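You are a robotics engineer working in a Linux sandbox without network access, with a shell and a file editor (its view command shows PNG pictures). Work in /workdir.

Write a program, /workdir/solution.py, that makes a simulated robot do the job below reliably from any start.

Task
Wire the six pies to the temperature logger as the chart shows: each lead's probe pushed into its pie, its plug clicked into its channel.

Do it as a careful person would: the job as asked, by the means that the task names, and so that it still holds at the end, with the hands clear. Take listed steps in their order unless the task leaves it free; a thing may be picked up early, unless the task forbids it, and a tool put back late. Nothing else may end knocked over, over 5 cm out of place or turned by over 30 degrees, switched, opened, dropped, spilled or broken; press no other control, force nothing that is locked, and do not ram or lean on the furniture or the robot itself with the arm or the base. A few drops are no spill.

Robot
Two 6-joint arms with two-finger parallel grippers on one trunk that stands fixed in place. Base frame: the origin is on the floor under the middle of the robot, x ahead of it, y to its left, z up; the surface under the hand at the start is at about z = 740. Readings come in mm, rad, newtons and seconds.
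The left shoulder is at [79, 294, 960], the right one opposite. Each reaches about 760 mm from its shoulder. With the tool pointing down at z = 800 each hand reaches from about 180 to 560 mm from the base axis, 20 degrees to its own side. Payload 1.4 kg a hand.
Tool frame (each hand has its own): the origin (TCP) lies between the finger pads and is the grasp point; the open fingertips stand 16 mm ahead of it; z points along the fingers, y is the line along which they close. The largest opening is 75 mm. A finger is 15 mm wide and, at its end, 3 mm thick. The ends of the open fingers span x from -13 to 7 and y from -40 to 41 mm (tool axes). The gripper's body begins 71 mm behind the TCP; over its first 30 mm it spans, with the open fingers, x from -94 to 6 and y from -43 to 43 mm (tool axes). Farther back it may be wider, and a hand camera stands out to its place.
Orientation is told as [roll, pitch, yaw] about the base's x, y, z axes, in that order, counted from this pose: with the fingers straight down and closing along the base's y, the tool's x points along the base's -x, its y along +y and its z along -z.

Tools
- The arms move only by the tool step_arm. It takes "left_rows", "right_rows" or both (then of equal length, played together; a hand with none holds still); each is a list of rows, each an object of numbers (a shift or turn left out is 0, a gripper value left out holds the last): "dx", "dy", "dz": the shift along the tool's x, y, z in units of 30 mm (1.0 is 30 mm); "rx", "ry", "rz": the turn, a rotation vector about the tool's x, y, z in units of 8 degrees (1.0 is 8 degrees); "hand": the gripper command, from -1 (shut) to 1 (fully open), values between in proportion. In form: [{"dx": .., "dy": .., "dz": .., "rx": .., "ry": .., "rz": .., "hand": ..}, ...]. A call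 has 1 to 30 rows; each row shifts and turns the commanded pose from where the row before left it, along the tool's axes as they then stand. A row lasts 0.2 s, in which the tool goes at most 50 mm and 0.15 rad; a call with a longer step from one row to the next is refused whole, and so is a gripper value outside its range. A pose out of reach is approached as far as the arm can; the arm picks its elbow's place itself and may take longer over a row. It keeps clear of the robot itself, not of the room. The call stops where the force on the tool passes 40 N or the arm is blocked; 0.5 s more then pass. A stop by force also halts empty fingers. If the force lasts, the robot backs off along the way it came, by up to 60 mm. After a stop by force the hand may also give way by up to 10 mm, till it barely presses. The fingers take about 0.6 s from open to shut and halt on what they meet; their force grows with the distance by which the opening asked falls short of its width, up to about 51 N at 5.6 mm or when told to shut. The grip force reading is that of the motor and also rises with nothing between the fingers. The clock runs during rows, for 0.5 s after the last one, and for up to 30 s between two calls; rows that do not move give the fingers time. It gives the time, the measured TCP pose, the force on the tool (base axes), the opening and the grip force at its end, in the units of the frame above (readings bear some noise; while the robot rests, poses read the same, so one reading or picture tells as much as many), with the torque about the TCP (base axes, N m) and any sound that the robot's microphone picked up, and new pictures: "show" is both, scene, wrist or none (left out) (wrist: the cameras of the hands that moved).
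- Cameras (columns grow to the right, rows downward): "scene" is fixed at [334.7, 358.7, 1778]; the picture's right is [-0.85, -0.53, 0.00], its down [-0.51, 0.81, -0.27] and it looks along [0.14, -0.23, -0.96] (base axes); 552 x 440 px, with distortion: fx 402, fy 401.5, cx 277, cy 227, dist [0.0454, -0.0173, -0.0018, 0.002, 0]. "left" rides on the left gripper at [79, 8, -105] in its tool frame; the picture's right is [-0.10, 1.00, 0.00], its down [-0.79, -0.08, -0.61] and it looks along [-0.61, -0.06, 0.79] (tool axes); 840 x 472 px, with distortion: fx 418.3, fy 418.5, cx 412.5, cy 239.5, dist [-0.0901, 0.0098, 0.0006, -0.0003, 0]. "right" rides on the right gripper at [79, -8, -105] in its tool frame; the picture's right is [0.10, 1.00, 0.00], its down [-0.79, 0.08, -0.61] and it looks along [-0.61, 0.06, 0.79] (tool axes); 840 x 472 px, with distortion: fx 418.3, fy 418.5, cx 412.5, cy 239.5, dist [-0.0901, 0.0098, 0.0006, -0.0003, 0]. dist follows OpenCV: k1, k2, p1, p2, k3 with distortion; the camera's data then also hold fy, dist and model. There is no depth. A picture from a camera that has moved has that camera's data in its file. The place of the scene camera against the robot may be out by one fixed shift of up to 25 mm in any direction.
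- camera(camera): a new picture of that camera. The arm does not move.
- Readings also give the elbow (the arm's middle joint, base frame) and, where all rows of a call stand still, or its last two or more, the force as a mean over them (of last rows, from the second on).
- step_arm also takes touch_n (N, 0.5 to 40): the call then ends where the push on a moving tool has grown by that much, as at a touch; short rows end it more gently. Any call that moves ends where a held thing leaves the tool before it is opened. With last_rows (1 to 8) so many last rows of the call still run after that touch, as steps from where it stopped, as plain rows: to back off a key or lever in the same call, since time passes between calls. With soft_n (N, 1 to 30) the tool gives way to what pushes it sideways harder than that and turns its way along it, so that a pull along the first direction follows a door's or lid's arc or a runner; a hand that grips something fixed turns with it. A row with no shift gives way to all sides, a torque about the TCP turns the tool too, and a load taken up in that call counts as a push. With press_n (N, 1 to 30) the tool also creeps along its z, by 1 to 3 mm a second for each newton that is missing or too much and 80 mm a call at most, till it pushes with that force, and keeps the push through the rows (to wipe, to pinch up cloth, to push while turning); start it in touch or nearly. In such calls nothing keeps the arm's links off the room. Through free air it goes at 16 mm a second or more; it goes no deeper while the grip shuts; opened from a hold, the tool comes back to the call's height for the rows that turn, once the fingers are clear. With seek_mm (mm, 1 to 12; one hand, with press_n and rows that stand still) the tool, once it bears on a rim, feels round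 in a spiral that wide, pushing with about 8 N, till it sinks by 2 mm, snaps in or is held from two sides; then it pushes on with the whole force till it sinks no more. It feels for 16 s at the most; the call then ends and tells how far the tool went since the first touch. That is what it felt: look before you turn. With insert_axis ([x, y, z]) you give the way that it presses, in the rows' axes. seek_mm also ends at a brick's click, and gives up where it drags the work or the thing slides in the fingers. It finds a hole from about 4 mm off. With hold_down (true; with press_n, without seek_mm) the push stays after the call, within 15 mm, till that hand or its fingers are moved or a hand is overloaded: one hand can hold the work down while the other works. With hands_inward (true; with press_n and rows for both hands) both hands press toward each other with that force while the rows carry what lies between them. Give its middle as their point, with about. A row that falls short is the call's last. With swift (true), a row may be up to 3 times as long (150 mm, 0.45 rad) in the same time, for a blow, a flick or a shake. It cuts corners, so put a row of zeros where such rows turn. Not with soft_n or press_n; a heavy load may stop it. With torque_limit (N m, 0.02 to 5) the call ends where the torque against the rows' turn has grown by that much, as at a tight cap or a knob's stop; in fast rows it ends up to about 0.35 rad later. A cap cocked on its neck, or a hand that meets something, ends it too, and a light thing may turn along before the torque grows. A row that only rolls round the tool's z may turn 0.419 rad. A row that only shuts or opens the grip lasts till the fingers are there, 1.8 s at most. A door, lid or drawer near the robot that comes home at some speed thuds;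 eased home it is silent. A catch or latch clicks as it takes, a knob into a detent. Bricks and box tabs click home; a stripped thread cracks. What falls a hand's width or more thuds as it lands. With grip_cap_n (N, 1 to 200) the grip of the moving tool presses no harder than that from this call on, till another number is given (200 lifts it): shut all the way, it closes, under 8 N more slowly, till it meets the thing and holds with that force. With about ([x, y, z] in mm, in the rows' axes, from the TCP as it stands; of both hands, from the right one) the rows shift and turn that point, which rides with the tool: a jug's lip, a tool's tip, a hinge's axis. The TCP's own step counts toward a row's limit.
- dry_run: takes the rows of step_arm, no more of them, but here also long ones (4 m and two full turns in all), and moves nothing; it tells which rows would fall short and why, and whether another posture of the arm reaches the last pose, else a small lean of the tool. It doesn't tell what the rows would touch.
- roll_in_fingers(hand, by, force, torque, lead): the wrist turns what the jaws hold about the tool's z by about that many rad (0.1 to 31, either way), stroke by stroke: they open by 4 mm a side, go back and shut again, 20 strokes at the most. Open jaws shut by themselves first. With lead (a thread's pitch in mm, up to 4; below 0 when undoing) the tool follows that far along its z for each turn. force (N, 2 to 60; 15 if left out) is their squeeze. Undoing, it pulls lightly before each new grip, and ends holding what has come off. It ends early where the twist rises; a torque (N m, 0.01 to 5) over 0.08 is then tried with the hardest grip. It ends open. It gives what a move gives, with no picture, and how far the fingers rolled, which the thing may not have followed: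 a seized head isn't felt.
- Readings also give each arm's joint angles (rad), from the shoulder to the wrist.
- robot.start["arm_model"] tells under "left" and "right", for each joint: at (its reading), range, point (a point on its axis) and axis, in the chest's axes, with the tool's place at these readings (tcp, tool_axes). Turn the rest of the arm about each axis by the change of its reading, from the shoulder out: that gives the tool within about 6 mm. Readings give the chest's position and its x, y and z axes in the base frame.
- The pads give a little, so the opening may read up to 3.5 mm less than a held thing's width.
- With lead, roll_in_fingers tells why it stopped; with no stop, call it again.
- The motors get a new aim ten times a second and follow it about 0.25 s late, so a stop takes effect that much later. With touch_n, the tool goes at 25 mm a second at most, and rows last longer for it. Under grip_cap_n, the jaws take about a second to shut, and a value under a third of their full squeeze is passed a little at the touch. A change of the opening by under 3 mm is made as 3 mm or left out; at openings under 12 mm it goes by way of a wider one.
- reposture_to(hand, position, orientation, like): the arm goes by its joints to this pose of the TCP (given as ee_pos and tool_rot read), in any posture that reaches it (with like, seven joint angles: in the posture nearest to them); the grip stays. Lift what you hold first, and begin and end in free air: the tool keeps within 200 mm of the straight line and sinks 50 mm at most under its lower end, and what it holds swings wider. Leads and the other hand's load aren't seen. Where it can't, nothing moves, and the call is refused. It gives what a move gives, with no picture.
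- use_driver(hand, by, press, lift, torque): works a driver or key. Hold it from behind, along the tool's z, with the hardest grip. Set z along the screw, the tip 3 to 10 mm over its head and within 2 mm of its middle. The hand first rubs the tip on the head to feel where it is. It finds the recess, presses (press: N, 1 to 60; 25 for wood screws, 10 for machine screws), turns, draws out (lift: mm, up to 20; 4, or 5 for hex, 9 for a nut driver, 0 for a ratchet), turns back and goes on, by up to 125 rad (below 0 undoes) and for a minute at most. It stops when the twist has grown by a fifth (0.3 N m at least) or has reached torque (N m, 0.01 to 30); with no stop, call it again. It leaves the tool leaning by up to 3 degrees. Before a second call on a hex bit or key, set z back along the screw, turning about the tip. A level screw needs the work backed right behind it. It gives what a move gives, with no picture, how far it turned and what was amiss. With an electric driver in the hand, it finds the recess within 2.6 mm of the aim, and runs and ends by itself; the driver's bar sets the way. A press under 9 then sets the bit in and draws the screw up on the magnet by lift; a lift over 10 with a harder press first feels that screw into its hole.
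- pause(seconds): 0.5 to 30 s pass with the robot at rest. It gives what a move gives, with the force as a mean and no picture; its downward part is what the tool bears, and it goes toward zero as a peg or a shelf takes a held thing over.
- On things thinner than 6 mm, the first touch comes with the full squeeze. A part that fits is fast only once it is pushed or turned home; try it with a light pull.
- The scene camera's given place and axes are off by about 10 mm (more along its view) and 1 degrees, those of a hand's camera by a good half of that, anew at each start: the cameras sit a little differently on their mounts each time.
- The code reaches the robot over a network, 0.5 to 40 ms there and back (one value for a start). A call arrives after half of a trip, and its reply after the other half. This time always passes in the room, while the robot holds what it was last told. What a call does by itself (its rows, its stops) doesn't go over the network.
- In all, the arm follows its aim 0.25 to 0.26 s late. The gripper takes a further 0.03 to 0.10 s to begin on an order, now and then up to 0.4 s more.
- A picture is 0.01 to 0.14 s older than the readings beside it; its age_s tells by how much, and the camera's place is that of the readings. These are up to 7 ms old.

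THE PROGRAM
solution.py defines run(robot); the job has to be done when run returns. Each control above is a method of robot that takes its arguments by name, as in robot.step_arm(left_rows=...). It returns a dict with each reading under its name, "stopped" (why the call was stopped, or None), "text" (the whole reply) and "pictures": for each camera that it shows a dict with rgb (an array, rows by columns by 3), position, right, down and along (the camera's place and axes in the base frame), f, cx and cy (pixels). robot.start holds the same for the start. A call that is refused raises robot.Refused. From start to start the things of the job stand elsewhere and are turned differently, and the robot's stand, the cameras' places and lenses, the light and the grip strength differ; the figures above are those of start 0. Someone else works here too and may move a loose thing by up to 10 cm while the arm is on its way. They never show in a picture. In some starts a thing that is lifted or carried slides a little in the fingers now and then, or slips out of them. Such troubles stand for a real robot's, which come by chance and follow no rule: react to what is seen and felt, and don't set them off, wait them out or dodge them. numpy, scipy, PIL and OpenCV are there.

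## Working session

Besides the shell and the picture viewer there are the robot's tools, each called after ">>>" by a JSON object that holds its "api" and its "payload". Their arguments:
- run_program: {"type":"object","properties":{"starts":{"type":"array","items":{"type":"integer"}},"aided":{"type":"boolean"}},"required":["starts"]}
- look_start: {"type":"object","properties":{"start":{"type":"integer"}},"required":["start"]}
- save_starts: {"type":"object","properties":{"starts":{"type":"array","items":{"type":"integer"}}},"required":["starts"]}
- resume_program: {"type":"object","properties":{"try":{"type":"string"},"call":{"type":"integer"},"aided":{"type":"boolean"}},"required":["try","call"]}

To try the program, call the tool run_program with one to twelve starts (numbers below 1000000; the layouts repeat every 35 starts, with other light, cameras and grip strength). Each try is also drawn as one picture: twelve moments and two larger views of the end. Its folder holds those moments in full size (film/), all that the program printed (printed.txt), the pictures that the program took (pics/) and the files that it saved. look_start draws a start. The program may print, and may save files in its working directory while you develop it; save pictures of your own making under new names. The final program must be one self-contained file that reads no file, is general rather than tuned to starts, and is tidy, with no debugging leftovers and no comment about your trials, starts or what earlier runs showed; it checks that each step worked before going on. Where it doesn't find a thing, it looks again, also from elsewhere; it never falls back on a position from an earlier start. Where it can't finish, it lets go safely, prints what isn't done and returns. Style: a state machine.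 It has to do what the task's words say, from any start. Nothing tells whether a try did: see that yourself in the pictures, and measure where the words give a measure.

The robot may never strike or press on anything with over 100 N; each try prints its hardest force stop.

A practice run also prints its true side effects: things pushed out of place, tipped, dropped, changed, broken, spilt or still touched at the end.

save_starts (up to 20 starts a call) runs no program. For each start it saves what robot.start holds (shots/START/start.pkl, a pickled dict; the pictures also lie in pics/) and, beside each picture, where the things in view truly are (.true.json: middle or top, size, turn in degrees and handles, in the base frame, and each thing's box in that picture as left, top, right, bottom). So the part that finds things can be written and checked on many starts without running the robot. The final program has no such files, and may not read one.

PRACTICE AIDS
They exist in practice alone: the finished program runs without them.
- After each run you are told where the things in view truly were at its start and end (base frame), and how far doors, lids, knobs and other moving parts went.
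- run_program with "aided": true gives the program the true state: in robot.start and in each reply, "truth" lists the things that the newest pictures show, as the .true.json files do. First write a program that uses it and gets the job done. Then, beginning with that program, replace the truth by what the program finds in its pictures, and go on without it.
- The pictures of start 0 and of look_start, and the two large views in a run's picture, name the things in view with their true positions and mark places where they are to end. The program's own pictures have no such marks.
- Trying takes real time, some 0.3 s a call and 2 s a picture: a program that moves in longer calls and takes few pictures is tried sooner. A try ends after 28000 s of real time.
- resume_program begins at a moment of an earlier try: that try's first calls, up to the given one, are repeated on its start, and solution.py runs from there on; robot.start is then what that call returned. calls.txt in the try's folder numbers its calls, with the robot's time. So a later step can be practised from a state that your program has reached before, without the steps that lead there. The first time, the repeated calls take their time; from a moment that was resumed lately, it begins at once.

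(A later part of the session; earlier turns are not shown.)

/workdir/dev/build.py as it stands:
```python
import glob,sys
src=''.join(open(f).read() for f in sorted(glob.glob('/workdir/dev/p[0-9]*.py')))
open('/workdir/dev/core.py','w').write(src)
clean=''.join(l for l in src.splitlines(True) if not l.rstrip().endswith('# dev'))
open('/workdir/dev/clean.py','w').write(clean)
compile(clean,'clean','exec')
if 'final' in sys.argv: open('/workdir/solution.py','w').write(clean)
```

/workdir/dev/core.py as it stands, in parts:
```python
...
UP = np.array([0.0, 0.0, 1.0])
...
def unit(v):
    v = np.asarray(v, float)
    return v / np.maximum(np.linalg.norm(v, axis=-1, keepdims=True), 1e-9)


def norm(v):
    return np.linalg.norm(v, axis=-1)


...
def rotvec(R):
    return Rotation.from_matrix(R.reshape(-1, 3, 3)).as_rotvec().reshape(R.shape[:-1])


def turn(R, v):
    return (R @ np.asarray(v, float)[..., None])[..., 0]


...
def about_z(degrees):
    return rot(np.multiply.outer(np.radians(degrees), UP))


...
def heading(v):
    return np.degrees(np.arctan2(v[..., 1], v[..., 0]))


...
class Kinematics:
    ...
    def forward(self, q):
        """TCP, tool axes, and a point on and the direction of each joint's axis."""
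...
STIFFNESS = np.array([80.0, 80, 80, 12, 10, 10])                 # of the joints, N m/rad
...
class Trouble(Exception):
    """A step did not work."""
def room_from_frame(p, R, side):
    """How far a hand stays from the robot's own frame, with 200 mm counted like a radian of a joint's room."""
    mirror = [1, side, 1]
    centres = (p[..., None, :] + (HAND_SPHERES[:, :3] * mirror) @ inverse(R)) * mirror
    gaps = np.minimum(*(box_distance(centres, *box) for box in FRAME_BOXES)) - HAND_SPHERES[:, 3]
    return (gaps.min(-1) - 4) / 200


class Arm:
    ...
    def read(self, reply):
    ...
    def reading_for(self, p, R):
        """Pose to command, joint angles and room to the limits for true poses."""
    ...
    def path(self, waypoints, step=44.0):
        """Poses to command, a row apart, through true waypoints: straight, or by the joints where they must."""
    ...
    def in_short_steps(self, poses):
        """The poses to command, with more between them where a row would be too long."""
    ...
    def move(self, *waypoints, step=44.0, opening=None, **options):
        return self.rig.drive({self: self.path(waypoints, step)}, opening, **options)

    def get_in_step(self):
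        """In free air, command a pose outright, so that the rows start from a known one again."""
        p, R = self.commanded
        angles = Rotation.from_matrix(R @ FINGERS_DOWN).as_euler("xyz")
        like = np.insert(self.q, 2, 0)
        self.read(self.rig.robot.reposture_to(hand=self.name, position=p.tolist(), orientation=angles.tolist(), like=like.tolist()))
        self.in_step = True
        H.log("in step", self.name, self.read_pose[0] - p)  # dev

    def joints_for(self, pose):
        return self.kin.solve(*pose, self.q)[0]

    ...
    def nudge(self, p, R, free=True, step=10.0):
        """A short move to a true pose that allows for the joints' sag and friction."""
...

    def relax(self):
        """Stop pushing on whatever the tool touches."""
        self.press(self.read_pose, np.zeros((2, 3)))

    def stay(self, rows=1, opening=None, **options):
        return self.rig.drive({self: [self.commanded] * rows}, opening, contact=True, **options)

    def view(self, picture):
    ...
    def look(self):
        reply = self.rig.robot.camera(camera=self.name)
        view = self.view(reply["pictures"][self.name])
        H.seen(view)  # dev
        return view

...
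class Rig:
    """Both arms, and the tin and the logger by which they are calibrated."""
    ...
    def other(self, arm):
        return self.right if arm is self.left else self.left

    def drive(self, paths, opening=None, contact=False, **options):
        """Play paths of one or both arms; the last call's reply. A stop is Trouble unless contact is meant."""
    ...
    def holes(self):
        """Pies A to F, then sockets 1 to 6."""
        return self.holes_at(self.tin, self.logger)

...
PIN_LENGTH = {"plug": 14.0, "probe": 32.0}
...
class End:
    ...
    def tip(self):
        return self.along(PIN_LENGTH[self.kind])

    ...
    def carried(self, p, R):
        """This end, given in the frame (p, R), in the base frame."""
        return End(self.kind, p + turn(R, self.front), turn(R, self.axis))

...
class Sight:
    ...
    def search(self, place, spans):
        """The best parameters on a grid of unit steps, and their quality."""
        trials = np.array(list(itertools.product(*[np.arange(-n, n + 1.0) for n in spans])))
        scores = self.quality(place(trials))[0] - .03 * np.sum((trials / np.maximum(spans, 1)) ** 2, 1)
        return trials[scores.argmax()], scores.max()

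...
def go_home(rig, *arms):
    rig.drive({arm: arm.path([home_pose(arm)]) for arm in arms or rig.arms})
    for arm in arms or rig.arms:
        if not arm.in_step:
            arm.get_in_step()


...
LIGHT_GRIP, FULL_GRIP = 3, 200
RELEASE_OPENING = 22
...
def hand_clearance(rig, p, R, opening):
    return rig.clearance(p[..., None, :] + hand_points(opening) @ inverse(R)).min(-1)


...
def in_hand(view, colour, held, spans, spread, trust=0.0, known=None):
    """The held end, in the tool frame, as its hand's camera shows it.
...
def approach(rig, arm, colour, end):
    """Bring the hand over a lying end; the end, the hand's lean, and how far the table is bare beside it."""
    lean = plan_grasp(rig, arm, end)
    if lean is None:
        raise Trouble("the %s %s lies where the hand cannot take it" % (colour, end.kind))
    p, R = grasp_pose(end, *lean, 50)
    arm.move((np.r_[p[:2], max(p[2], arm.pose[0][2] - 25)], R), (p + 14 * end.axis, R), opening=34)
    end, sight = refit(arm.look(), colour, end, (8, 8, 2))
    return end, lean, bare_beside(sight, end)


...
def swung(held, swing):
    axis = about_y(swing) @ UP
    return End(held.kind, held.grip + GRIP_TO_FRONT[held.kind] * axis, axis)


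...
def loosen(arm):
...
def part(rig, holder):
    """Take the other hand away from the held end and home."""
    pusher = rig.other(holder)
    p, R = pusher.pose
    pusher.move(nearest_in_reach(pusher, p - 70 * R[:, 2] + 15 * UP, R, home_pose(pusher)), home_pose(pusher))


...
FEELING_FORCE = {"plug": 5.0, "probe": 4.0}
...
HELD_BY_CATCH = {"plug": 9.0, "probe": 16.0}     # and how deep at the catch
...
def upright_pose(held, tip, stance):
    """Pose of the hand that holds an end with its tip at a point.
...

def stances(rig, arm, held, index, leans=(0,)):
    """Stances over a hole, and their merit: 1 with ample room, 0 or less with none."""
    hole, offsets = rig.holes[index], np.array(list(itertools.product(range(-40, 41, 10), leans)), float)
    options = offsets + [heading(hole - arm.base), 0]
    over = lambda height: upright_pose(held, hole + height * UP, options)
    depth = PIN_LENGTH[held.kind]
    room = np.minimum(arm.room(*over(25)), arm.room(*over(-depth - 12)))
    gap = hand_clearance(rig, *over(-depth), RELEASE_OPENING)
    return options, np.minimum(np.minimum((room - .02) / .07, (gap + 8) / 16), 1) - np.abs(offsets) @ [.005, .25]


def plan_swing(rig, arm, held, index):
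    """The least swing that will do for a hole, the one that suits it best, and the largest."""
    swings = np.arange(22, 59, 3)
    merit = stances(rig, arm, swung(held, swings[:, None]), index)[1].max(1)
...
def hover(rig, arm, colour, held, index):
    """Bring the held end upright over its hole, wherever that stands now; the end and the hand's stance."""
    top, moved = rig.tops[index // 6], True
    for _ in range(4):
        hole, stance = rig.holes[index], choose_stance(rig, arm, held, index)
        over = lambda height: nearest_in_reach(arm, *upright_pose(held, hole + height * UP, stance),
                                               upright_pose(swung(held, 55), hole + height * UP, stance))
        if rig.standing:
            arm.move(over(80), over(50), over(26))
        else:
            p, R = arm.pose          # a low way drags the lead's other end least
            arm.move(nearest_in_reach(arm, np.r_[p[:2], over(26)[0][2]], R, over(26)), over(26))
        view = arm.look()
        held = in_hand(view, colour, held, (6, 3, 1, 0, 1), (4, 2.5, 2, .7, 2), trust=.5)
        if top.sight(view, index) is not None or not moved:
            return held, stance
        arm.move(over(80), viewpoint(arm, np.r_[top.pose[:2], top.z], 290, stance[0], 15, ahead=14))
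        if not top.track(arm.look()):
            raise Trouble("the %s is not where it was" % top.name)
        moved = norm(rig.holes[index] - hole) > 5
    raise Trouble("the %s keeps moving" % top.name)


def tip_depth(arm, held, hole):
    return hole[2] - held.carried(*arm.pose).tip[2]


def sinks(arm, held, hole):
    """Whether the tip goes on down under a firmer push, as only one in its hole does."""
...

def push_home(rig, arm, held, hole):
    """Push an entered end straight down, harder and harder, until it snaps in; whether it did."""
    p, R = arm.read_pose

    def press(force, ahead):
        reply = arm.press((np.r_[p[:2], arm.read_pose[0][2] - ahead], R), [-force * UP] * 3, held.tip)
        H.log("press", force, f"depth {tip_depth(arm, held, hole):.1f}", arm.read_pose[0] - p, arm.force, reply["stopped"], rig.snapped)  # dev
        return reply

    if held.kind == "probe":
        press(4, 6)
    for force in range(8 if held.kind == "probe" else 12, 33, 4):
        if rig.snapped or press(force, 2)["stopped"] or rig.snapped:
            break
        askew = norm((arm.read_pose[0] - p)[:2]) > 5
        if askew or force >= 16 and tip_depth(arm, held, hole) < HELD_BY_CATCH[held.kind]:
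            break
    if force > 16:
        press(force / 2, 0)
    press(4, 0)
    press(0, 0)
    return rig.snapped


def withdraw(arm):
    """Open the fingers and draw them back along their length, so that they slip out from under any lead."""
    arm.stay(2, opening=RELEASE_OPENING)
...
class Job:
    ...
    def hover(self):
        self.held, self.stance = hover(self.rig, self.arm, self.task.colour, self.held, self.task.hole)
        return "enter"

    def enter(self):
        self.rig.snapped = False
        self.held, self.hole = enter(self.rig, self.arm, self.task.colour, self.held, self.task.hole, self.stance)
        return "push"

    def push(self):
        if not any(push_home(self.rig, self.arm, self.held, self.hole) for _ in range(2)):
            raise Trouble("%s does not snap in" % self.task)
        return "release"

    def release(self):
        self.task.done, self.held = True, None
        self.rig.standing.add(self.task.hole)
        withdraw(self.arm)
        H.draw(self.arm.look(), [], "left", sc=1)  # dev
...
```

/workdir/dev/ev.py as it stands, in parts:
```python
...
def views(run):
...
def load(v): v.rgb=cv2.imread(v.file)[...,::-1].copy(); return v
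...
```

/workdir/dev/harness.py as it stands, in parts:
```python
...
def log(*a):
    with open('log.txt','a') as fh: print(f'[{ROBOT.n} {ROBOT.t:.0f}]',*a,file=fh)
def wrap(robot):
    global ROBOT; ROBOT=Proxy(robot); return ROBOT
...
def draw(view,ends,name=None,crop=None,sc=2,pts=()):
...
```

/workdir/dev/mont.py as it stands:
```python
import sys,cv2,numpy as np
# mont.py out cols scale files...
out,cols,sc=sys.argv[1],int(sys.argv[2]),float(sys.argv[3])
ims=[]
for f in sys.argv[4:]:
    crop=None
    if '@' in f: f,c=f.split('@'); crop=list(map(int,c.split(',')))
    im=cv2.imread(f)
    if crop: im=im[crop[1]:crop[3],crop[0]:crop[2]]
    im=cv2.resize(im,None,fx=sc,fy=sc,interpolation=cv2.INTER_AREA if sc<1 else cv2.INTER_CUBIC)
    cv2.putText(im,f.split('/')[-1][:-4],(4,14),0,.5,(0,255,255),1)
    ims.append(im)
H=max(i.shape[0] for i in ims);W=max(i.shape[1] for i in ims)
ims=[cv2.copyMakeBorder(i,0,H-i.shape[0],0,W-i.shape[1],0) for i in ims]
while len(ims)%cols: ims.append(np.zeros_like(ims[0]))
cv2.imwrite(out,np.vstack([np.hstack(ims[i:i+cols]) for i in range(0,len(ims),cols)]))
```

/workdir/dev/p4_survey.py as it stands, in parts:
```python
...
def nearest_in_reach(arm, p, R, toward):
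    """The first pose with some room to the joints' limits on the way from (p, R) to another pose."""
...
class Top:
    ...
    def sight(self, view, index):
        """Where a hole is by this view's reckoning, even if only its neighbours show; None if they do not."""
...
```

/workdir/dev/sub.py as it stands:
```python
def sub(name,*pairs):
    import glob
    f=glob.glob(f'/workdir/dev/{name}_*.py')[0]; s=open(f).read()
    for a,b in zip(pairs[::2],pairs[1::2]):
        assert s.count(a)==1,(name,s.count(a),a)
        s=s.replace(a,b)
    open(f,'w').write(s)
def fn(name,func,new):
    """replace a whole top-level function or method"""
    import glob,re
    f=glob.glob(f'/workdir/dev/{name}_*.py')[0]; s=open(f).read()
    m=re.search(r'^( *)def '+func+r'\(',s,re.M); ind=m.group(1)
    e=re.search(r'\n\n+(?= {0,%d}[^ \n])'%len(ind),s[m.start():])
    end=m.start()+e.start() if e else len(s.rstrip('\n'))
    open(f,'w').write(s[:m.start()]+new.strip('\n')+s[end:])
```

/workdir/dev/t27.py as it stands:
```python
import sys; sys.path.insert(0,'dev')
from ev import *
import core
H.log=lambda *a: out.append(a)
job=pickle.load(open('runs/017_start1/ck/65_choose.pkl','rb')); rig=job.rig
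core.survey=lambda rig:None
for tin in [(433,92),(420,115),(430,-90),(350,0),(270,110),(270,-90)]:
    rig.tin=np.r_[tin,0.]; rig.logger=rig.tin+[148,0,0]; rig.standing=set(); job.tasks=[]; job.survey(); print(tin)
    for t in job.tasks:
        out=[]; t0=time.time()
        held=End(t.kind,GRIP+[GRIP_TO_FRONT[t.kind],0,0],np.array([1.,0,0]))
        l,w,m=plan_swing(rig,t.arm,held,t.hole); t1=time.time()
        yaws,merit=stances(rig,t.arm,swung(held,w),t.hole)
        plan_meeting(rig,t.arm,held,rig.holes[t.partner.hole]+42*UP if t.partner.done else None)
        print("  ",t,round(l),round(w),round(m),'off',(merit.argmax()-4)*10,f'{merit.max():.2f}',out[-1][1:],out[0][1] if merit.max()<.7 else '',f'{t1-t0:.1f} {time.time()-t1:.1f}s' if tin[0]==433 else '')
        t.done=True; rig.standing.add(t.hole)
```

```bash
cd /workdir; cat > dev/st4.py <<'EOF'
import re,sys,glob,collections
c=collections.Counter()
for d in sorted(glob.glob(f'runs/{sys.argv[1]}_start*'),key=lambda s:int(s.split('start')[1])):
    L=open(d+'/log.txt').read().split('\n')
    for i,l in enumerate(L):
        if 'STATE' in l and '_enter' in l:
            j=i+1; T=[]
            while 'STATE' not in L[j]:
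                if ' touch ' in L[j]: T.append(L[j].split(']')[0][1:].split()[0]+':'+re.sub(r'\s+',' ',L[j].split('touch')[1].split(']')[0]))
                j+=1
            c[l.split()[3].split('_')[1],len(T),'push' in L[j]]+=1
            if len(T)>2: print(d[-2:],l.split()[3],'push' in L[j],*T)
print(sorted(c.items()))
EOF
python3 dev/st4.py 025
```

```text
t0 black_plug_enter True 165: [ 0.9 1.4 -0.9 176: [2.2 2.8 2.8 185: [ 0.4 1.9 -0.2 196: [2.1 1.4 3.4
t1 white_probe_enter True 232: [1.2 1. 0.9 243: [3. 4.6 5.6 249: [ 1.2 0.2 -1.3 257: [ 0.8 1.4 -1.8
t3 red_plug_enter False 617: [2.2 0.1 1.9 625: [3.1 0. 0.6 634: [1.8 0. 1.4 642: [-0.6 -1.3 -0.1 650: [-1.1 -0.2 -0. 
t3 red_plug_enter True 724: [ 1.9 -1. 0.9 732: [1.3 0.5 0.3 740: [-0.4 -1.8 -0.4 748: [ 1. 0.1 -1.3
t3 purple_plug_enter True 1022: [-0.1 -0. 2.8 1030: [ 0.1 -0.6 2.5 1038: [ 2. 0.3 -0.4 1046: [ 1.1 0.8 -0.7
t4 purple_plug_enter True 385: [2.4 0.3 0.3 393: [ 0.4 0.6 -0.4 402: [-1.1 -1.1 -1.1
t5 white_probe_enter True 590: [ 0.9 0.4 -0.5 599: [ 0.8 -1. -0.2 608: [-0.1 -1.5 -0.7 616: [ 0.4 0.1 -2.8
t5 white_plug_enter False 675: [0.8 0.1 0.9 683: [1.5 1. 1.  691: [ 2.3 -0.4 -0.3 700: [ 2.2 -0.1 1.2 708: [ 0.8 -0.6 -0.1
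t6 black_probe_enter True 116: [2.1 2. 0.6 124: [-0.8 2.6 -1.1 133: [-0.2 1.1 -0.4 141: [ 0.7 0.1 -1. 
t6 white_probe_enter True 271: [ 3.8 1.5 -0.4 280: [ 1.7 0.7 -0.2 289: [ 1.3 0.9 -0.  298: [-0.2 1.7 -1.1
t6 white_plug_enter False 351: [ 0.4 2.5 -2.5 362: [ 0.1 2. -0.1 373: [ 1.8 -1.7 -0.  383: [1.7 0.9 0.7 393: [2.3 2.3 1.5
t7 black_plug_enter True 158: [-0.5 2.3 0.7 169: [1.3 1. 2.4 177: [-0.9 1.8 -0.9 186: [-0. 4.2 2.3
t7 blue_probe_enter True 587: [ 3.7 -1.9 1.2 595: [ 3.3 -1.1 -0.1 603: [ 0.7 -0.4 -0.1 611: [ 2.8 1.5 -0.7
t8 red_probe_enter True 710: [ 2.2 -0.9 0.4 721: [ 4.4 -4.7 4.3 729: [ 1.4 0.5 -0.8
[(('plug', 1, True), 39), (('plug', 2, True), 6), (('plug', 3, True), 1), (('plug', 4, True), 4), (('plug', 5, False), 3), (('probe', 1, True), 34), (('probe', 2, True), 9), (('probe', 3, True), 1), (('probe', 4, True), 5)]
```

```bash
cd /workdir; ls runs/025_start3/dbg | awk -F_ '$1>=610 && $1<=655' | tr '\n' ' '; f(){ ls runs/025_start$1/dbg/* | awk -F/ -v a=$2 -v b=$3 '{n=substr($NF,1,4)+0} n>=a && n<=b && /aim|miss/' | head -$4; }; python3 dev/mont.py /tmp/m.png 6 0.62 $(f 3 610 655 6) $(f 5 668 712 6) $(f 6 345 398 6)
```

```text
0613_hand.png 0615_aim.png 0615_hand.png 0620_miss.png 0623_aim.png 0623_hand.png 0628_miss.png 0631_aim.png 0631_hand.png 0637_miss.png 0640_aim.png 0640_hand.png 0645_miss.png 0648_aim.png 0648_hand.png 0653_miss.png 0655_trouble.png 
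```

View /tmp/m.png

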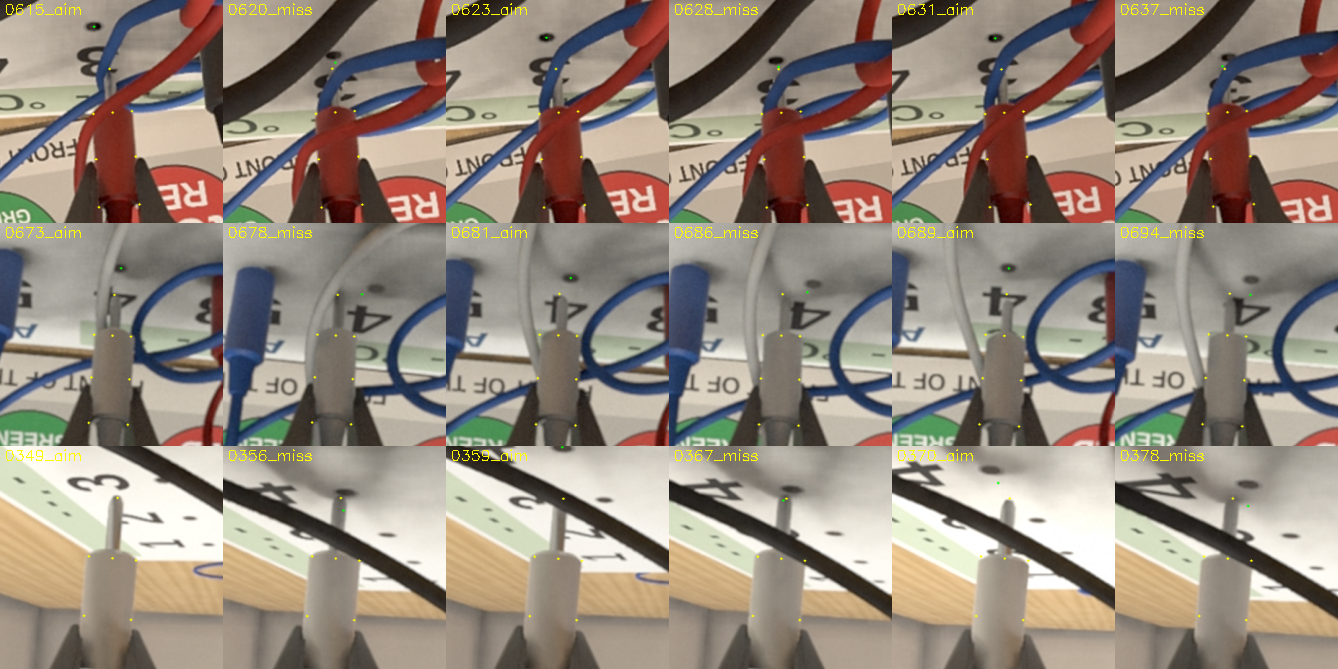

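```bash
cd /workdir; f(){ ls runs/025_start$1/dbg/* | awk -F/ -v a=$2 '{n=substr($NF,1,4)+0} n>=a && /trouble|left/' | head -1; }; c=@260,0,580,300; python3 dev/mont.py /tmp/m.png 4 1.05 $(f 0 468)$c $(f 2 696)$c $(f 4 297)$c $(f 4 417)$c $(f 7 812)$c $(f 3 358)$c $(f 3 887)$c $(f 5 357)$c
```

```text
(no output)
```

View /tmp/m.png

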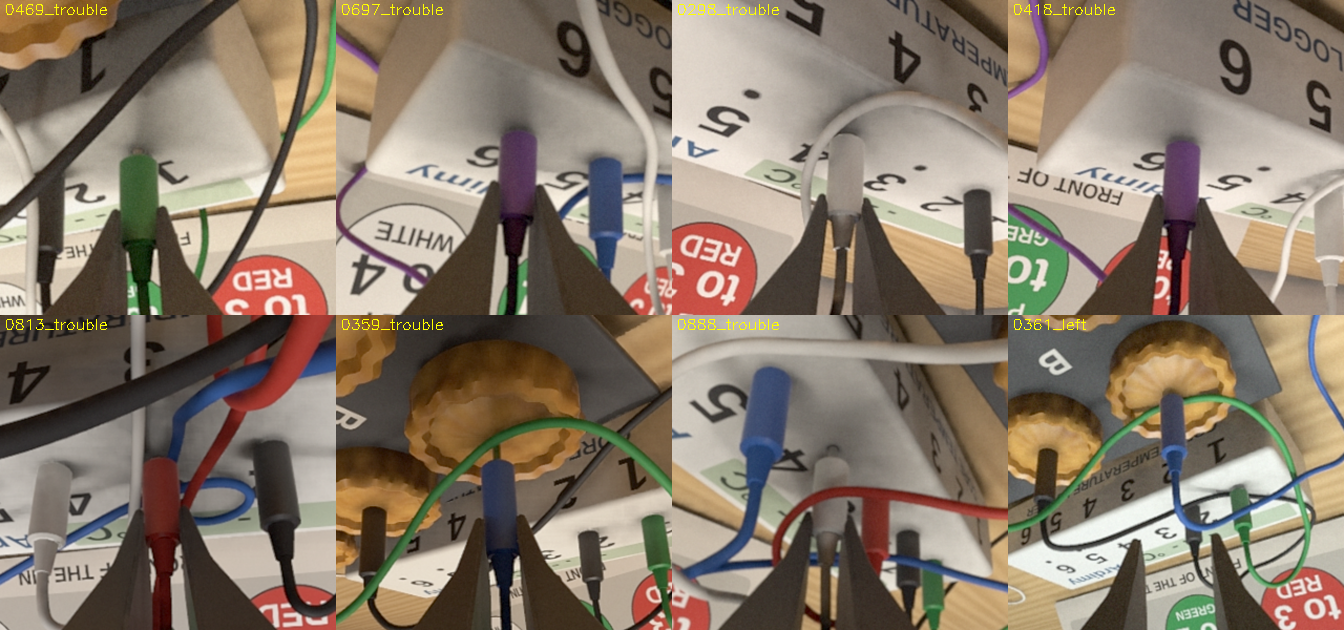

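```bash
cd /workdir; cat > dev/t35.py <<'EOF'
import sys; sys.path.insert(0,'dev')
from ev import *
import core,re,glob
np.set_printoptions(precision=2,suppress=True,linewidth=200)
for d in sorted(glob.glob('runs/025_start*')):
    L=open(d+'/log.txt').read()
    for f in sorted(glob.glob(d+'/ck/*_push.pkl')):
        job=pickle.load(open(f,'rb')); arm=job.arm; n=f.split('/')[-1].split('_')[0]
        seg=L.split(f'STATE {job.task.colour}_{job.task.kind}_push')
        k=[i for i in range(1,len(seg)) if seg[i-1].split('\n')[-1].startswith('['+n+' ')][0]
        rows=[np.array(re.findall(r'-?\d+\.?\d*',l.split('press')[1])[:5],float) for l in seg[k].split('STATE')[0].split('\n') if ' press ' in l]
        top=max(rows,key=lambda r:r[0]); p,R=arm.read_pose
        q=arm.joints_for((p+[0,0,top[4]],R)); P,RR,points,axes=arm.kin.forward(q)
        aims=q+arm.sag+(-top[0]*UP)@np.cross(axes,(P+RR@job.held.tip-points)/1000).T/STIFFNESS
        cp,cR=arm.kin.forward(aims)[:2]
        fr=room_from_frame(cp,cR,arm.side)*200; jr=np.minimum(aims-arm.kin.low,arm.kin.high-aims)
        if fr<0 or jr.min()<.05: print(d[-2:],job.task,top[0],'frame',round(float(fr)),'joint',jr.min().round(2),jr.argmin(),cp.round(),(cp-P).round())
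EOF
python3 dev/t35.py
```

```text
t1 the green probe 20.0 frame -7 joint 0.52 2 [220. 116. 786.] [-56.  67. -51.]
t1 the red probe 24.0 frame -24 joint 0.25 2 [200. 200. 781.] [-84.  60. -52.]
t2 the green probe 20.0 frame -10 joint 0.87 2 [219.  44. 780.] [-21.  55. -44.]
t2 the red probe 16.0 frame -7 joint 0.65 2 [206.  95. 801.] [-23.  32. -25.]
t2 the white probe 20.0 frame -23 joint 0.38 2 [ 203. -160.  794.] [-44. -48. -36.]
t3 the green probe 20.0 frame -12 joint 0.78 2 [219.  39. 773.] [-46.  78. -62.]
t3 the red probe 24.0 frame -18 joint 0.54 2 [207. 120. 777.] [-61.  78. -55.]
t8 the white probe 20.0 frame -9 joint 0.6 2 [219. -82. 777.] [-50. -70. -56.]
t8 the red probe 24.0 frame -9 joint 0.31 2 [212. 202. 780.] [-73.  49. -42.]
```

```bash
cd /workdir; cat > solution.py <<'EOF'
import sys; sys.path.insert(0,'/workdir/dev')
from core import *
import harness as H, pickle
def run(robot):
    robot=H.wrap(robot); rig=Rig(robot); arm=rig.left
    job=pickle.load(open('/workdir/runs/025_start1/ck/707_red_probe_push.pkl','rb')); old=job.arm
    go_home(rig)
    p,R=old.read_pose
    arm.commanded=(p+[0,0,30],R); arm.get_in_step(); arm.sag=old.sag
    for trial in range(2):
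        arm.commanded=old.commanded; arm.get_in_step()
        for f,dz in ((4,-6),(8,-7),(12,-8.4),(16,-12),(20,-16.7),(24,-25.6),(12,-32.7),(4,-32.4),(0,-31.6),(0,0)):
            q=arm.joints_for((p+[0,0,dz],R)); P,RR,points,axes=arm.kin.forward(q)
            aims=q+arm.sag+(-f*UP)@np.cross(axes,(P+RR@job.held.tip-points)/1000).T/STIFFNESS
            cp,cR=arm.kin.forward(aims)[:2]
            c=arm.commanded; rows=arm.rows(arm.in_short_steps([(cp,cR)]*3)); 
            t=robot.dry_run(left_rows=rows)['text']
            o=robot.step_arm(left_rows=rows); arm.read(o)
            H.log(f,cp,arm.read_pose[0]-cp,np.degrees(rotvec(cR.T@arm.read_pose[1])),np.degrees(arm.q-arm.joints_for((cp,cR))),o['stopped'],t[:200] if 'short' in t else '')
            if trial==1 and f==24:
                arm.commanded=(p+[0,0,-30],R); t0=robot.t; arm.get_in_step(); H.log('abs',robot.t-t0,robot.last['text'][-200:]); break
EOF
```

```text
(no output)
```

>>> {"api": "run_program", "payload": {"starts": [3], "aided": true}}

```text
start 3: the program ran to its end; ended at 22 s after 37 calls; force stops 0; side effects: none; picture: runs/026_start3/film.png
truly, at the start (base frame, mm): red lead middle [463.0, 359.0, 743.0]; red probe middle [332.0, 412.0, 746.0], turned -104.0 degrees; red plug middle [342.0, 370.0, 746.0], turned -108.0 degrees; blue lead middle [519.0, 331.0, 744.0]; blue probe middle [382.0, 302.0, 746.0], turned -75.0 degrees; blue plug middle [423.0, 250.0, 746.0], turned -63.0 degrees; green lead middle [434.0, 129.0, 743.0]; green probe middle [308.0, 166.0, 746.0], turned -104.0 degrees; green plug middle [305.0, 128.0, 746.0], turned -104.0 degrees; black lead middle [551.0, -160.0, 743.0]; black probe middle [426.0, -209.0, 746.0], turned -60.0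 degrees; black plug middle [451.0, -239.0, 746.0], turned -60.0 degrees; white lead middle [404.0, -294.0, 743.0]; white probe middle [270.0, -289.0, 746.0], turned -84.0 degrees; white plug middle [280.0, -326.0, 746.0], turned -84.0 degrees; purple lead middle [438.0, -464.0, 743.0]
truly, at the end (base frame, mm): red lead middle [463.0, 359.0, 743.0]; red probe middle [332.0, 412.0, 746.0], turned -104.0 degrees; red plug middle [342.0, 370.0, 746.0], turned -108.0 degrees; blue lead middle [519.0, 331.0, 744.0]; blue probe middle [382.0, 302.0, 746.0], turned -75.0 degrees; blue plug middle [423.0, 250.0, 746.0], turned -63.0 degrees; green lead middle [434.0, 129.0, 743.0]; green probe middle [308.0, 166.0, 746.0], turned -104.0 degrees; green plug middle [305.0, 128.0, 746.0], turned -104.0 degrees; black lead middle [551.0, -160.0, 743.0]; black probe middle [426.0, -209.0, 746.0], turned -60.0 degrees; black plug middle [451.0, -239.0, 746.0], turned -60.0 degrees; white lead middle [404.0, -294.0, 743.0]; white probe middle [270.0, -289.0, 746.0], turned -84.0 degrees; white plug middle [280.0, -326.0, 746.0], turned -84.0 degrees; purple lead middle [438.0, -464.0, 743.0]
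```

```bash
cd /workdir; cat runs/026_start3/log.txt | cut -c1-330
```

```text
[2 3] in step left [ 1.7  0.7 -0.2]
[3 4] in step left [ 0.9 -0.7  1.1]
[5 5] 4 [272.2 149.9 849.1] [ 0.4 -0.7  1.6] [0.1 0.  0.1] [ 0.2 -0.2 -0.3  0.5 -0.  -0. ] None 
[7 6] 8 [258.8 159.2 836.7] [ 0.5 -1.8  2.6] [ 0.2 -0.6  0.1] [ 0.2 -0.5 -0.  -0.  -0.2  0.2] None 
[9 7] 12 [244.9 168.9 825.1] [ 1.  -2.7  2.6] [-0.  -0.5  0.1] [ 0.4 -0.5 -0.3  0.1 -0.1  0.3] None 
[11 8] 16 [230.5 178.9 812.8] [ 0.9 -2.5  2.1] [-0.  -0.4 -0.1] [ 0.5 -0.4 -0.3  0.   0.1  0.6] None 
[13 9] 20 [215.6 189.1 800.9] [ 9.8 -8.7  8.9] [-0.3 -2.6  0.4] [ 0.5 -1.5 -1.1 -0.2 -0.3  0.6] None left hand would fall short: row 1 (row 1: the arm would meet the robot's body; short by 12.0 mm and 0.035 rad; no clear posture reaches the last pose from here; it does with the tool turned by [-0.157
[15 10] 24 [200.2 199.6 786.9] [ 25.2 -19.2  22.9] [-0.9 -6.3  1.2] [ 0.5 -4.1 -3.1  0.7 -1.   0.6] None left hand would fall short: row 1 (row 1: the arm would meet the robot's body; short by 23.0 mm and 0.07 rad; no clear posture reaches the last pose from here; it does with the tool turned by [0.035, 
[17 11] 12 [244.4 169.2 802.8] [ 20.8 -15.2  25.5] [-1.1 -5.2  1.1] [ 0.4 -3.5 -2.9  1.  -0.5  0.5] None 
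[19 12] 4 [272.1 149.9 823.4] [ 19.1 -13.3  27.6] [-1.2 -5.3  1.2] [ 0.2 -3.3 -2.6  0.2 -0.4  0.5] None 
[21 13] 0 [285.1 140.7 836. ] [ 17.1 -14.4  29.5] [-0.8 -5.3  1.2] [ 0.4 -3.1 -2.7  0.4 -0.7  0.6] None 
[23 14] 0 [284.8 140.9 867.7] [ 14.9 -12.1  28.5] [-0.8 -5.4  1.2] [ 0.2 -2.8 -2.4 -0.4 -0.8  0.6] None 
[24 15] in step left [ 0.2 -2.7  1.9]
[26 16] 4 [272.2 149.9 849.1] [-0.2 -0.8  1.4] [ 0.  -0.1  0. ] [ 0.2 -0.2 -0.2  0.2  0.1  0.2] None 
[28 18] 8 [258.8 159.2 836.7] [ 1.  -1.9  1.7] [ 0.1 -0.6  0. ] [ 0.1 -0.3 -0.  -0.3 -0.3  0.1] None 
[30 19] 12 [244.9 168.9 825.1] [ 1.9 -2.4  1.6] [ 0.1 -0.6 -0. ] [ 0.2 -0.  -0.1 -0.4 -0.2  0.2] None 
[32 20] 16 [230.5 178.9 812.8] [ 1.5 -2.3  0.7] [ 0.  -0.6  0. ] [ 0.2 -0.1 -0.1 -0.5 -0.1  0.3] None 
[34 21] 20 [215.6 189.1 800.9] [10.2 -7.4  8. ] [-0.4 -2.6  0.7] [ 0.2 -1.1 -1.  -0.5 -0.5  0.1] None left hand would fall short: row 1 (row 1: the arm would meet the robot's body; short by 12.0 mm and 0.035 rad; no clear posture reaches the last pose from here; it does with the tool turned by [-0.157
[36 21] 24 [200.2 199.6 786.9] [ 25.6 -18.   22.1] [-1.  -6.2  1.4] [ 0.2 -3.9 -3.   0.4 -1.1  0.1] None left hand would fall short: row 1 (row 1: the arm would meet the robot's body; short by 23.0 mm and 0.07 rad; no clear posture reaches the last pose from here; it does with the tool turned by [0.035, 
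[37 22] in step left [ 0.3  2.6 -0.6]
[37 22] abs 0.8000000000000007 _joint angles: [-0.199, -0.037, 0.0, 1.96, 1.194, 1.576, -0.195]
right_elbow: [70.1, -301.9, 1223.9]
chest position: [-0.2, -0.1, 960.0]
chest axes: [[1.0, 0.0, 0.0], [0.0, 1.0, 0.0], [0.0, 0.0, 1.0]]
```

```bash
cd /workdir; awk -F'[][ ]' '$2>=672 && $2<=712' runs/025_start5/log.txt | grep "stir\|touch\|holes" | cut -c1-130; awk -F'[][ ]' '$2>=348 && $2<=372' runs/025_start6/log.txt | grep "stir\|touch\|holes\|sink" | cut -c1-130; cat > dev/st5.py <<'EOF'
import re,sys,glob,numpy as np
np.set_printoptions(precision=1,suppress=True)
num=r'-?\d+\.?\d*(?:e-?\d+)?'
A=[]
for d in sorted(glob.glob(f'runs/{sys.argv[1]}_start*')):
    L=open(d+'/log.txt').read().split('\n'); yaw=0
    for i,l in enumerate(L):
        if '] stance' in l: yaw=float(re.findall(num,l.split('stance')[1])[0])
        if 'STATE' in l: kind=l.split()[3]
        if '] touch' in l:
            t=np.array(re.findall(num,l.split('touch')[1])[:3],float); S=[]; j=i+1
            while re.search(r'\] (stir|sink)',L[j]):
                if 'stir' in L[j]: S.append(np.array(re.findall(num,L[j].split('stir')[1])[1:4],float))
                j+=1
            c,s=np.cos(np.radians(yaw)),np.sin(np.radians(yaw)); M=np.array([[c,s,0],[-s,c,0],[0,0,1]])
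            if S: A.append(('plug' in kind,'_push' in L[j],len(S),*(M@t),*(M@(t+S[-1]))))
A=np.array(A,float)
for plug in (1,0):
    for ok in (1,0):
        B=A[(A[:,0]==plug)&(A[:,1]==ok)]; print('plug' if plug else 'probe','ok' if ok else 'miss',len(B),'rounds',B[:,2].mean().round(1),'touch',B[:,3:6].mean(0),B[:,3:6].std(0),'end',B[:,6:9].mean(0),B[:,6:9].std(0))
EOF
python3 dev/st5.py 025
```

```text
[673 674] holes 9 {9: [0.9, -1.4], 11: [0.8, -1.1]}
[675 676] touch [0.8 0.1 0.9] [2.8 1.9 3.9]
[676 678] stir 0.6 [-0.5 -0.9 -1.8] [-2.2 -1.8  2.7]
[677 681] stir 0.9 [ 1.8 -6.7 -2.2] [-0.8 -2.8  4.3]
[681 683] holes 9 {9: [2.5, 1.2], 11: [2.7, 0.9]}
[683 685] touch [1.5 1.  1. ] [0.1 0.1 0.5]
[684 687] stir 0.3 [-1.2  1.8 -1.3] [2.  1.4 6.7]
[685 689] stir 0.3 [ 0.7 -7.4 -1.7] [-0.7 -1.6  1.8]
[689 692] holes 9 {9: [2.1, 1.5], 11: [2.0, 1.4]}
[691 694] touch [ 2.3 -0.4 -0.3] [-0.5 -0.7  1.1]
[692 696] stir 1.8 [-1.  -0.3 -1.4] [-0.4 -0.4  4.1]
[693 698] stir 2.0 [ 0.9 -4.9 -1.7] [ 0.1 -0.6  6.1]
[697 700] holes 9 {9: [3.1, 0.8], 11: [3.1, 0.5]}
[700 703] touch [ 2.2 -0.1  1.2] [-0.6  0.2  1.4]
[701 706] stir 0.2 [-0.3 -2.2 -1.8] [-5.  -3.8  4.7]
[702 708] stir 0.1 [  3.3 -11.9  -2. ] [-3.3 -5.1  4.1]
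[706 710] holes 9 {9: [3.0, 0.5], 11: [3.0, 0.2]}
[708 712] touch [ 0.8 -0.6 -0.1] [-1.6 -0.3  0.2]
[709 715] stir 0.7 [-1.2 -1.2 -1. ] [2.2 2.4 5.5]
[710 717] stir 1.0 [  3.5 -15.   -1.6] [ 2.2 -2.2  5.2]
[349 351] holes 9 {}
[351 354] touch [ 0.4  2.5 -2.5] [0.6 0.  0.7]
[352 356] stir 4.3 [-1.2  0.6 -2.1] [ 1.  -1.6  5.1]
[353 357] sink 6.7 [-0.5 -0.9 -2.1] [-0.8 -1.8 12.6]
[354 358] sink 6.7 [0. 0. 0.] [-1.5 -1.9 12.3]
[355 361] stir 3.6 [ 1.2 -0.2 -1.3] [6.3 1.3 5.8]
[359 363] holes 9 {8: [-0.4, -4.1], 9: [-0.5, -3.5]}
[362 366] touch [ 0.1  2.  -0.1] [0.5 0.1 1.5]
[363 368] stir 2.1 [-0.6 -0.1 -1.9] [-0.1 -0.9  5.5]
[364 370] sink 4.0 [-0.6 -1.1 -2.1] [ 0.3 -1.7 12.3]
[365 371] sink 4.0 [ 0.4 -0.6 -0.1] [-0.8 -1.1 12. ]
[366 373] stir 1.2 [-0.4  0.1 -1.6] [ 0.7 -3.3  6.9]
[370 376] holes 9 {}
plug ok 50 rounds 1.0 touch [ 0.3  0.2 -1.3] [1.  1.  1.3] end [-1.   0.4 -5.8] [1.2 1.2 1.5]
plug miss 35 rounds 2.0 touch [ 1.3 -0.1  0.6] [1.1 1.  1.4] end [ 1.5 -2.1 -0.8] [1.8 3.8 1.6]
probe ok 49 rounds 1.0 touch [ 0.3 -0.  -1.6] [0.8 1.  1.4] end [-1.2 -0.3 -6.9] [1.2 0.9 2.1]
probe miss 25 rounds 2.0 touch [ 1.9 -0.3  0.4] [1.5 1.  1.1] end [ 2.4 -4.2 -0.5] [2.8 4.  1.8]
```

```bash
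cd /workdir; cat > /tmp/e4.py <<'EOF'
import sys; sys.path.insert(0,'/workdir/dev')
from sub import *
fn('p2','reaches','''
    def accepts(self, poses):
        """Whether the controller would take the tool through some poses to command."""
        commanded = self.commanded
        rows = self.rows(poses)
        self.commanded = commanded
        return "fall short" not in self.rig.robot.dry_run(**{self.name + "_rows": rows})["text"]

    def reaches(self, *poses):
        return self.accepts([self.reading_for(*pose)[:2] for pose in poses])
''')
fn('p2','press','''
    def pushing(self, q, force, point, wrist=1.0):
        """The pose to command for a push at a point of the tool, at joint angles q; the wrist does this share of its part."""
        p, R, points, axes = self.kin.forward(q)
        torques = turn(np.cross(axes, ((p + turn(R, point))[..., None, :] - points) / 1000), force)
        return self.kin.forward(q + self.sag + torques / STIFFNESS * np.repeat([1, wrist], 3))[:2]

    def press(self, read_pose, forces, point=np.zeros(3)):
        """Command the tool to stay at a read pose and push with one force after the other.

        Such a command lies far beyond the tool, and must not be one that the controller would cut short."""
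        q = self.joints_for(read_pose)
        for wrist in (1, .85, .7, .5, .25):
            poses = list(zip(*self.pushing(q, np.asarray(forces), point, wrist)))
            if not np.any(forces) or self.accepts(poses):
                if wrist < 1: H.log("wrist", wrist)  # dev
                return self.rig.drive({self: poses}, contact=True)
        raise Trouble("the %s arm has no room to push" % self.name)
''')
fn('p2','relax','''
    def relax(self):
        """Stop pushing on whatever the tool touches."""
        self.press(self.read_pose, np.zeros((2, 3)))
        if norm(self.force) > 10:
            self.get_in_step()
''')
sub('p2','"""In free air, command a pose outright, so that','"""Command the present aim outright, so that')
sub('p5','''    arm.move((np.r_[p[:2], max(p[2], arm.pose[0][2] - 25)], R), (p + 14 * end.axis, R), opening=34)
''','''    above = np.r_[p[:2], max(p[2], arm.pose[0][2] - 25)]
    arm.move(*(nearest_in_reach(arm, point, R, (p, R)) for point in (above, p + 14 * end.axis)), opening=34)
''')
fn('p7','stances','''
def stances(rig, arm, held, index, leans=(0,)):
    """Stances over a hole, and their merit: 1 with ample room, 0 or less with none."""
    hole, offsets = rig.holes[index], np.array(list(itertools.product(range(-40, 41, 10), leans)), float)
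    options = offsets + [heading(hole - arm.base), 0]
    over = lambda height: upright_pose(held, hole + height * UP, options)
    depth = PIN_LENGTH[held.kind]
    q, room = arm.reading_for(*over(-depth - 12))[2:]
    room = np.minimum(room, arm.room(*over(25)))
    gap = hand_clearance(rig, *over(-depth), RELEASE_OPENING)
    cramped = np.clip(.05 - room_from_frame(*arm.pushing(q, -20 * UP, held.tip), arm.side), 0, .15)
    merit = np.minimum(np.minimum((room - .02) / .07, (gap + 8) / 16), 1) - np.abs(offsets) @ [.005, .25]
    return options, np.where(room > .005, merit - 3 * cramped * np.clip(merit, 0, 1), -2)
''')
sub('p7','''                                               upright_pose(swung(held, 55), hole + height * UP, stance))''',
'''                                               upright_pose(swung(held, 55), nearer + height * UP, stance))''',
'''        over = lambda height: nearest_in_reach(arm, *upright_pose''','''        nearer = hole - 60 * unit((hole - arm.base) * [1, 1, 0])
        over = lambda height: nearest_in_reach(arm, *upright_pose''',
'''wherever that stands now; the end and the hand's stance."""''','''wherever that is now; the end, the hole's place and the stance."""''',
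'''        if top.sight(view, index) is not None or not moved:
            return held, stance
''','''        seen = top.sight(view, index)
        if seen is not None or not moved:
            return held, hole if seen is None else seen, stance
''')
fn('p7','stir','''
def stir(arm, held, hole):
    """Lean the tip lightly on the surface and push it round the hole's place in a widening circle; whether it enters."""
    down, tested = -FEELING_FORCE[held.kind] * UP, 2.0
    pose = arm.read_pose[0] + (hole - held.carried(*arm.pose).tip) * [1, 1, 0], arm.read_pose[1]
    for sideways in (np.linspace(1, 2.1, 8), np.linspace(2, 2.7, 8)):
        arm.press(pose, np.vstack([down + sideways[:, None] * about_z(np.arange(0, 360, 45))[..., 0], down]), held.tip)
        depth = tip_depth(arm, held, hole)
        H.log("stir", f"{depth:.1f}", arm.read_pose[0] - pose[0], arm.force)  # dev
        if depth > tested:
            if sinks(arm, held, hole):
                return True
            tested = depth + 1.5
    return False
''')
fn('p7','enter','''
def enter(rig, arm, colour, held, index, hole, stance):
    """Bring the tip of the held end into its hole; the end in the tool frame, and where the hole is.

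    The camera tells least along its line of sight, so that is where further attempts are made."""
    place, surface = hole, None
    over = lambda height: upright_pose(held, hole + height * UP, stance)
    for ahead in (0, -.5, -2.5, 2, -1, -4.5, 4):
        arm.nudge(*over(13), free=surface is None)
        view = arm.look()
        held = in_hand(view, colour, held, (3, 1, 0, 0, 0), (3, 2, 1, .3, 1), trust=.15)
        seen = rig.tops[index // 6].sight(view, index)
        hole = place = place if seen is None else seen
        H.draw(view, [held.carried(*arm.pose)], "aim", 90, 2, [hole])  # dev
        if surface is not None:
            ray = unit(hole - view.pos)
            hole = hole + ray * np.clip(surface - hole[2], -4, 4) / ray[2] + ahead * unit(ray * [1, 1, 0])
        arm.nudge(*over(4))
        if norm((held.carried(*arm.pose).tip - hole)[:2]) > 1.5:
            arm.nudge(*over(3))
        arm.nudge(*over(-3), free=False)
        H.log("touch", held.carried(*arm.pose).tip - hole, arm.force)  # dev
        if tip_depth(arm, held, hole) > -5 and stir(arm, held, hole):
            return held, hole
        surface = held.carried(*arm.pose).tip[2] + 1.5
        H.draw(arm.look(), [held.carried(*arm.pose)], "miss", 90, 2, [hole])  # dev
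        arm.nudge(arm.pose[0] + 8 * UP, arm.pose[1], free=False)
    raise Trouble("the tip does not find its hole")
''')
fn('p7','push_home','''
def push_home(rig, arm, held, hole):
    """Push an entered end straight down, harder and harder, until it snaps in and once more; whether it did."""
    p, R = arm.read_pose

    def press(force, ahead):
        reply = arm.press((np.r_[p[:2], arm.read_pose[0][2] - ahead], R), [-force * UP] * 3, held.tip)
        H.log("press", force, f"depth {tip_depth(arm, held, hole):.1f}", arm.read_pose[0] - p, arm.force, reply["stopped"], rig.snapped)  # dev
        return reply

    if held.kind == "probe":
        press(4, 6)
    for force in range(8 if held.kind == "probe" else 12, 37, 4):
        last = rig.snapped
        if press(force, 2)["stopped"] or last:
            break
        askew = norm((arm.read_pose[0] - p)[:2]) > 5 + force / 5
        if not rig.snapped and (askew or force >= 16 and tip_depth(arm, held, hole) < HELD_BY_CATCH[held.kind]):
            break
    if force > 16 and arm.force[2] > force / 2:
        press(force / 2, 0)
    press(4, 0)
    arm.relax()
    H.log("press", 0, f"depth {tip_depth(arm, held, hole):.1f}", arm.read_pose[0] - p, arm.force, None, rig.snapped)  # dev
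    return rig.snapped
''')
sub('p8','self.held, self.stance = hover','self.held, self.hole, self.stance = hover',
'''        self.rig.snapped = False
        self.held, self.hole = enter(self.rig, self.arm, self.task.colour, self.held, self.task.hole, self.stance)''',
'''        task, self.rig.snapped = self.task, False
        self.held, self.hole = enter(self.rig, self.arm, task.colour, self.held, task.hole, self.hole, self.stance)''')
fn('p8','push','''
    def push(self):
        for _ in range(3):
            if push_home(self.rig, self.arm, self.held, self.hole):
                return "release"
            loosen(self.arm)                 # this lets the end line up with its hole
            self.arm.stay(opening=0, grip_cap_n=FULL_GRIP)
        raise Trouble("%s does not snap in" % self.task)
''')
EOF
python3 /tmp/e4.py && python3 dev/build.py && python3 dev/t27.py 2>&1 | cut -c1-48 | grep -v "21 31 42 off 0 1.00"
```

```text
(433, 92)
   the black probe 24 33 42 off 0 1.00 (array([-
   the black plug 48 53 57 off 10 0.69 (array([-
   the white plug 39 48 55 off 0 1.00 (array([-1
   the purple plug 30 39 46 off 0 1.00 (array([-
   the blue plug 27 36 43 off 20 0.88 (array([-1
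   the red plug 21 31 42 off 20 0.90 (array([-10
(420, 115)
   the black probe 27 36 43 off 0 1.00 (array([-
   the black plug 48 53 57 off 10 0.69 (array([-
   the white plug 39 48 55 off 0 1.00 (array([-1
   the purple plug 30 39 46 off 0 1.00 (array([-
   the blue plug 21 31 42 off 20 0.87 (array([-1
   the red plug 21 31 42 off 20 0.90 (array([-10
(430, -90)
   the black plug 27 36 43 off 0 1.00 (array([-1
   the green plug 30 39 46 off 0 1.00 (array([-1
   the blue plug 47 52 57 off 0 0.41 (array([-10
   the red plug 39 48 55 off 30 0.81 (array([-10
   the white plug 21 31 42 off -20 0.90 (array([
(350, 0)
   the green probe 21 31 42 off 0 0.96 (array([-
   the red probe 21 31 42 off -10 0.95 (array([-
   the red plug 21 31 42 off -30 0.85 (array([-1
   the white plug 21 31 42 off -30 0.85 (array([
(270, 110)
   the black plug 27 36 43 off 0 1.00 (array([ 3
   the white probe 21 31 42 off 40 0.30 (array([
   the green plug 21 31 42 off 0 0.99 (array([ 3
   the green probe 21 29 39 off -10 0.20 (array(
   the blue probe 21 31 42 off -30 0.85 (array([
   the blue plug 21 31 42 off -30 0.85 (array([ 
   the red probe 21 27 36 off -30 0.25 (array([ 
   the red plug 21 31 42 off 20 0.86 (array([ 30
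(270, -90)
   the green probe 21 31 42 off -40 0.06 (array(
   the blue probe 21 31 42 off 0 0.99 (array([ 3
   the blue plug 24 33 42 off 0 1.00 (array([ 30
   the red probe 21 31 42 off -40 0.07 (array([ 
   the red plug 21 31 42 off -20 0.90 (array([ 3
   the white probe 18 23 27 off -40 0.52 (array(
   the white plug 21 31 42 off -30 0.85 (array([
   the purple plug 21 31 42 off 0 0.99 (array([ 
   the purple probe 21 31 42 off 20 0.90 (array(
```

```bash
cd /workdir; grep -h "MOVED" runs/025*/log.txt | cut -c1-100; cat > dev/t36.py <<'EOF'
import sys; sys.path.insert(0,'dev')
from ev import *
import glob
for d in sorted(glob.glob(f'runs/{sys.argv[1]}_start*')):
    last={}; out=[]; first={}
    with open(d+'/views.pkl','rb') as fh:
        while True:
            try: v=pickle.load(fh)
            except EOFError: break
            for t in v.truth or []:
                n=t['name']; c=np.array(t['centre']); first.setdefault(n,c)
                if n in last and 'lead' not in n and norm(c-last[n][0])>(4 if n.split()[-1] not in('plug','probe') else 15) and n.split()[0] not in v.tag and n.split()[0] not in last[n][1]:
                    if not any(n.split()[0] in x for x in tags[last[n][2]:]): out.append(f"{n} {(c-last[n][0]).round()} @{v.n} {v.tag}")
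                last[n]=(c,v.tag,len(tags) if 'tags' in dir() else 0)
            tags=(tags if 'tags' in dir() and v.n>tagsn else [])+[v.tag]; tagsn=v.n-1
    print(d[-7:],*out,sep='\n   '); del tags
EOF
python3 dev/t36.py 025
```

```text
[445 458] MOVED logger [-11.3   0.1   5.9] [0, 2, 4]
[157 154] MOVED logger [-12.3   0.2  -7.5] [0, 1]
[717 738] MOVED logger [-6.2 -6.2 -2.9] [5]
[913 952] MOVED logger [7.7 7.4 0.1] [5]
[311 328] MOVED logger [-4.8 -4.7 -0.2] [0, 2, 4, 5]
[430 457] MOVED logger [-9.6 -1.4 -4.6] [0, 2, 4]
[825 845] MOVED logger [-6.1  1.2  0. ] []
[164 161] MOVED logger [ 5.8  3.3 -0.1] [1, 2, 3, 4]
[190 189] MOVED logger [-4.8 -4.5 -0.1] [0, 1, 2, 3, 4, 5]
_start0
_start1
_start2
   red plug [-2. 15.  3.] @296 blue_probe_pick
   temperature logger [-5. -1.  0.] @750 purple_probe_seek
_start3
_start4
   temperature logger [-5. -5. -1.] @316 white_plug_seek
   temperature logger [-10.  -2.   1.] @435 purple_plug_seek
_start5
_start6
_start7
_start8
_start9
```

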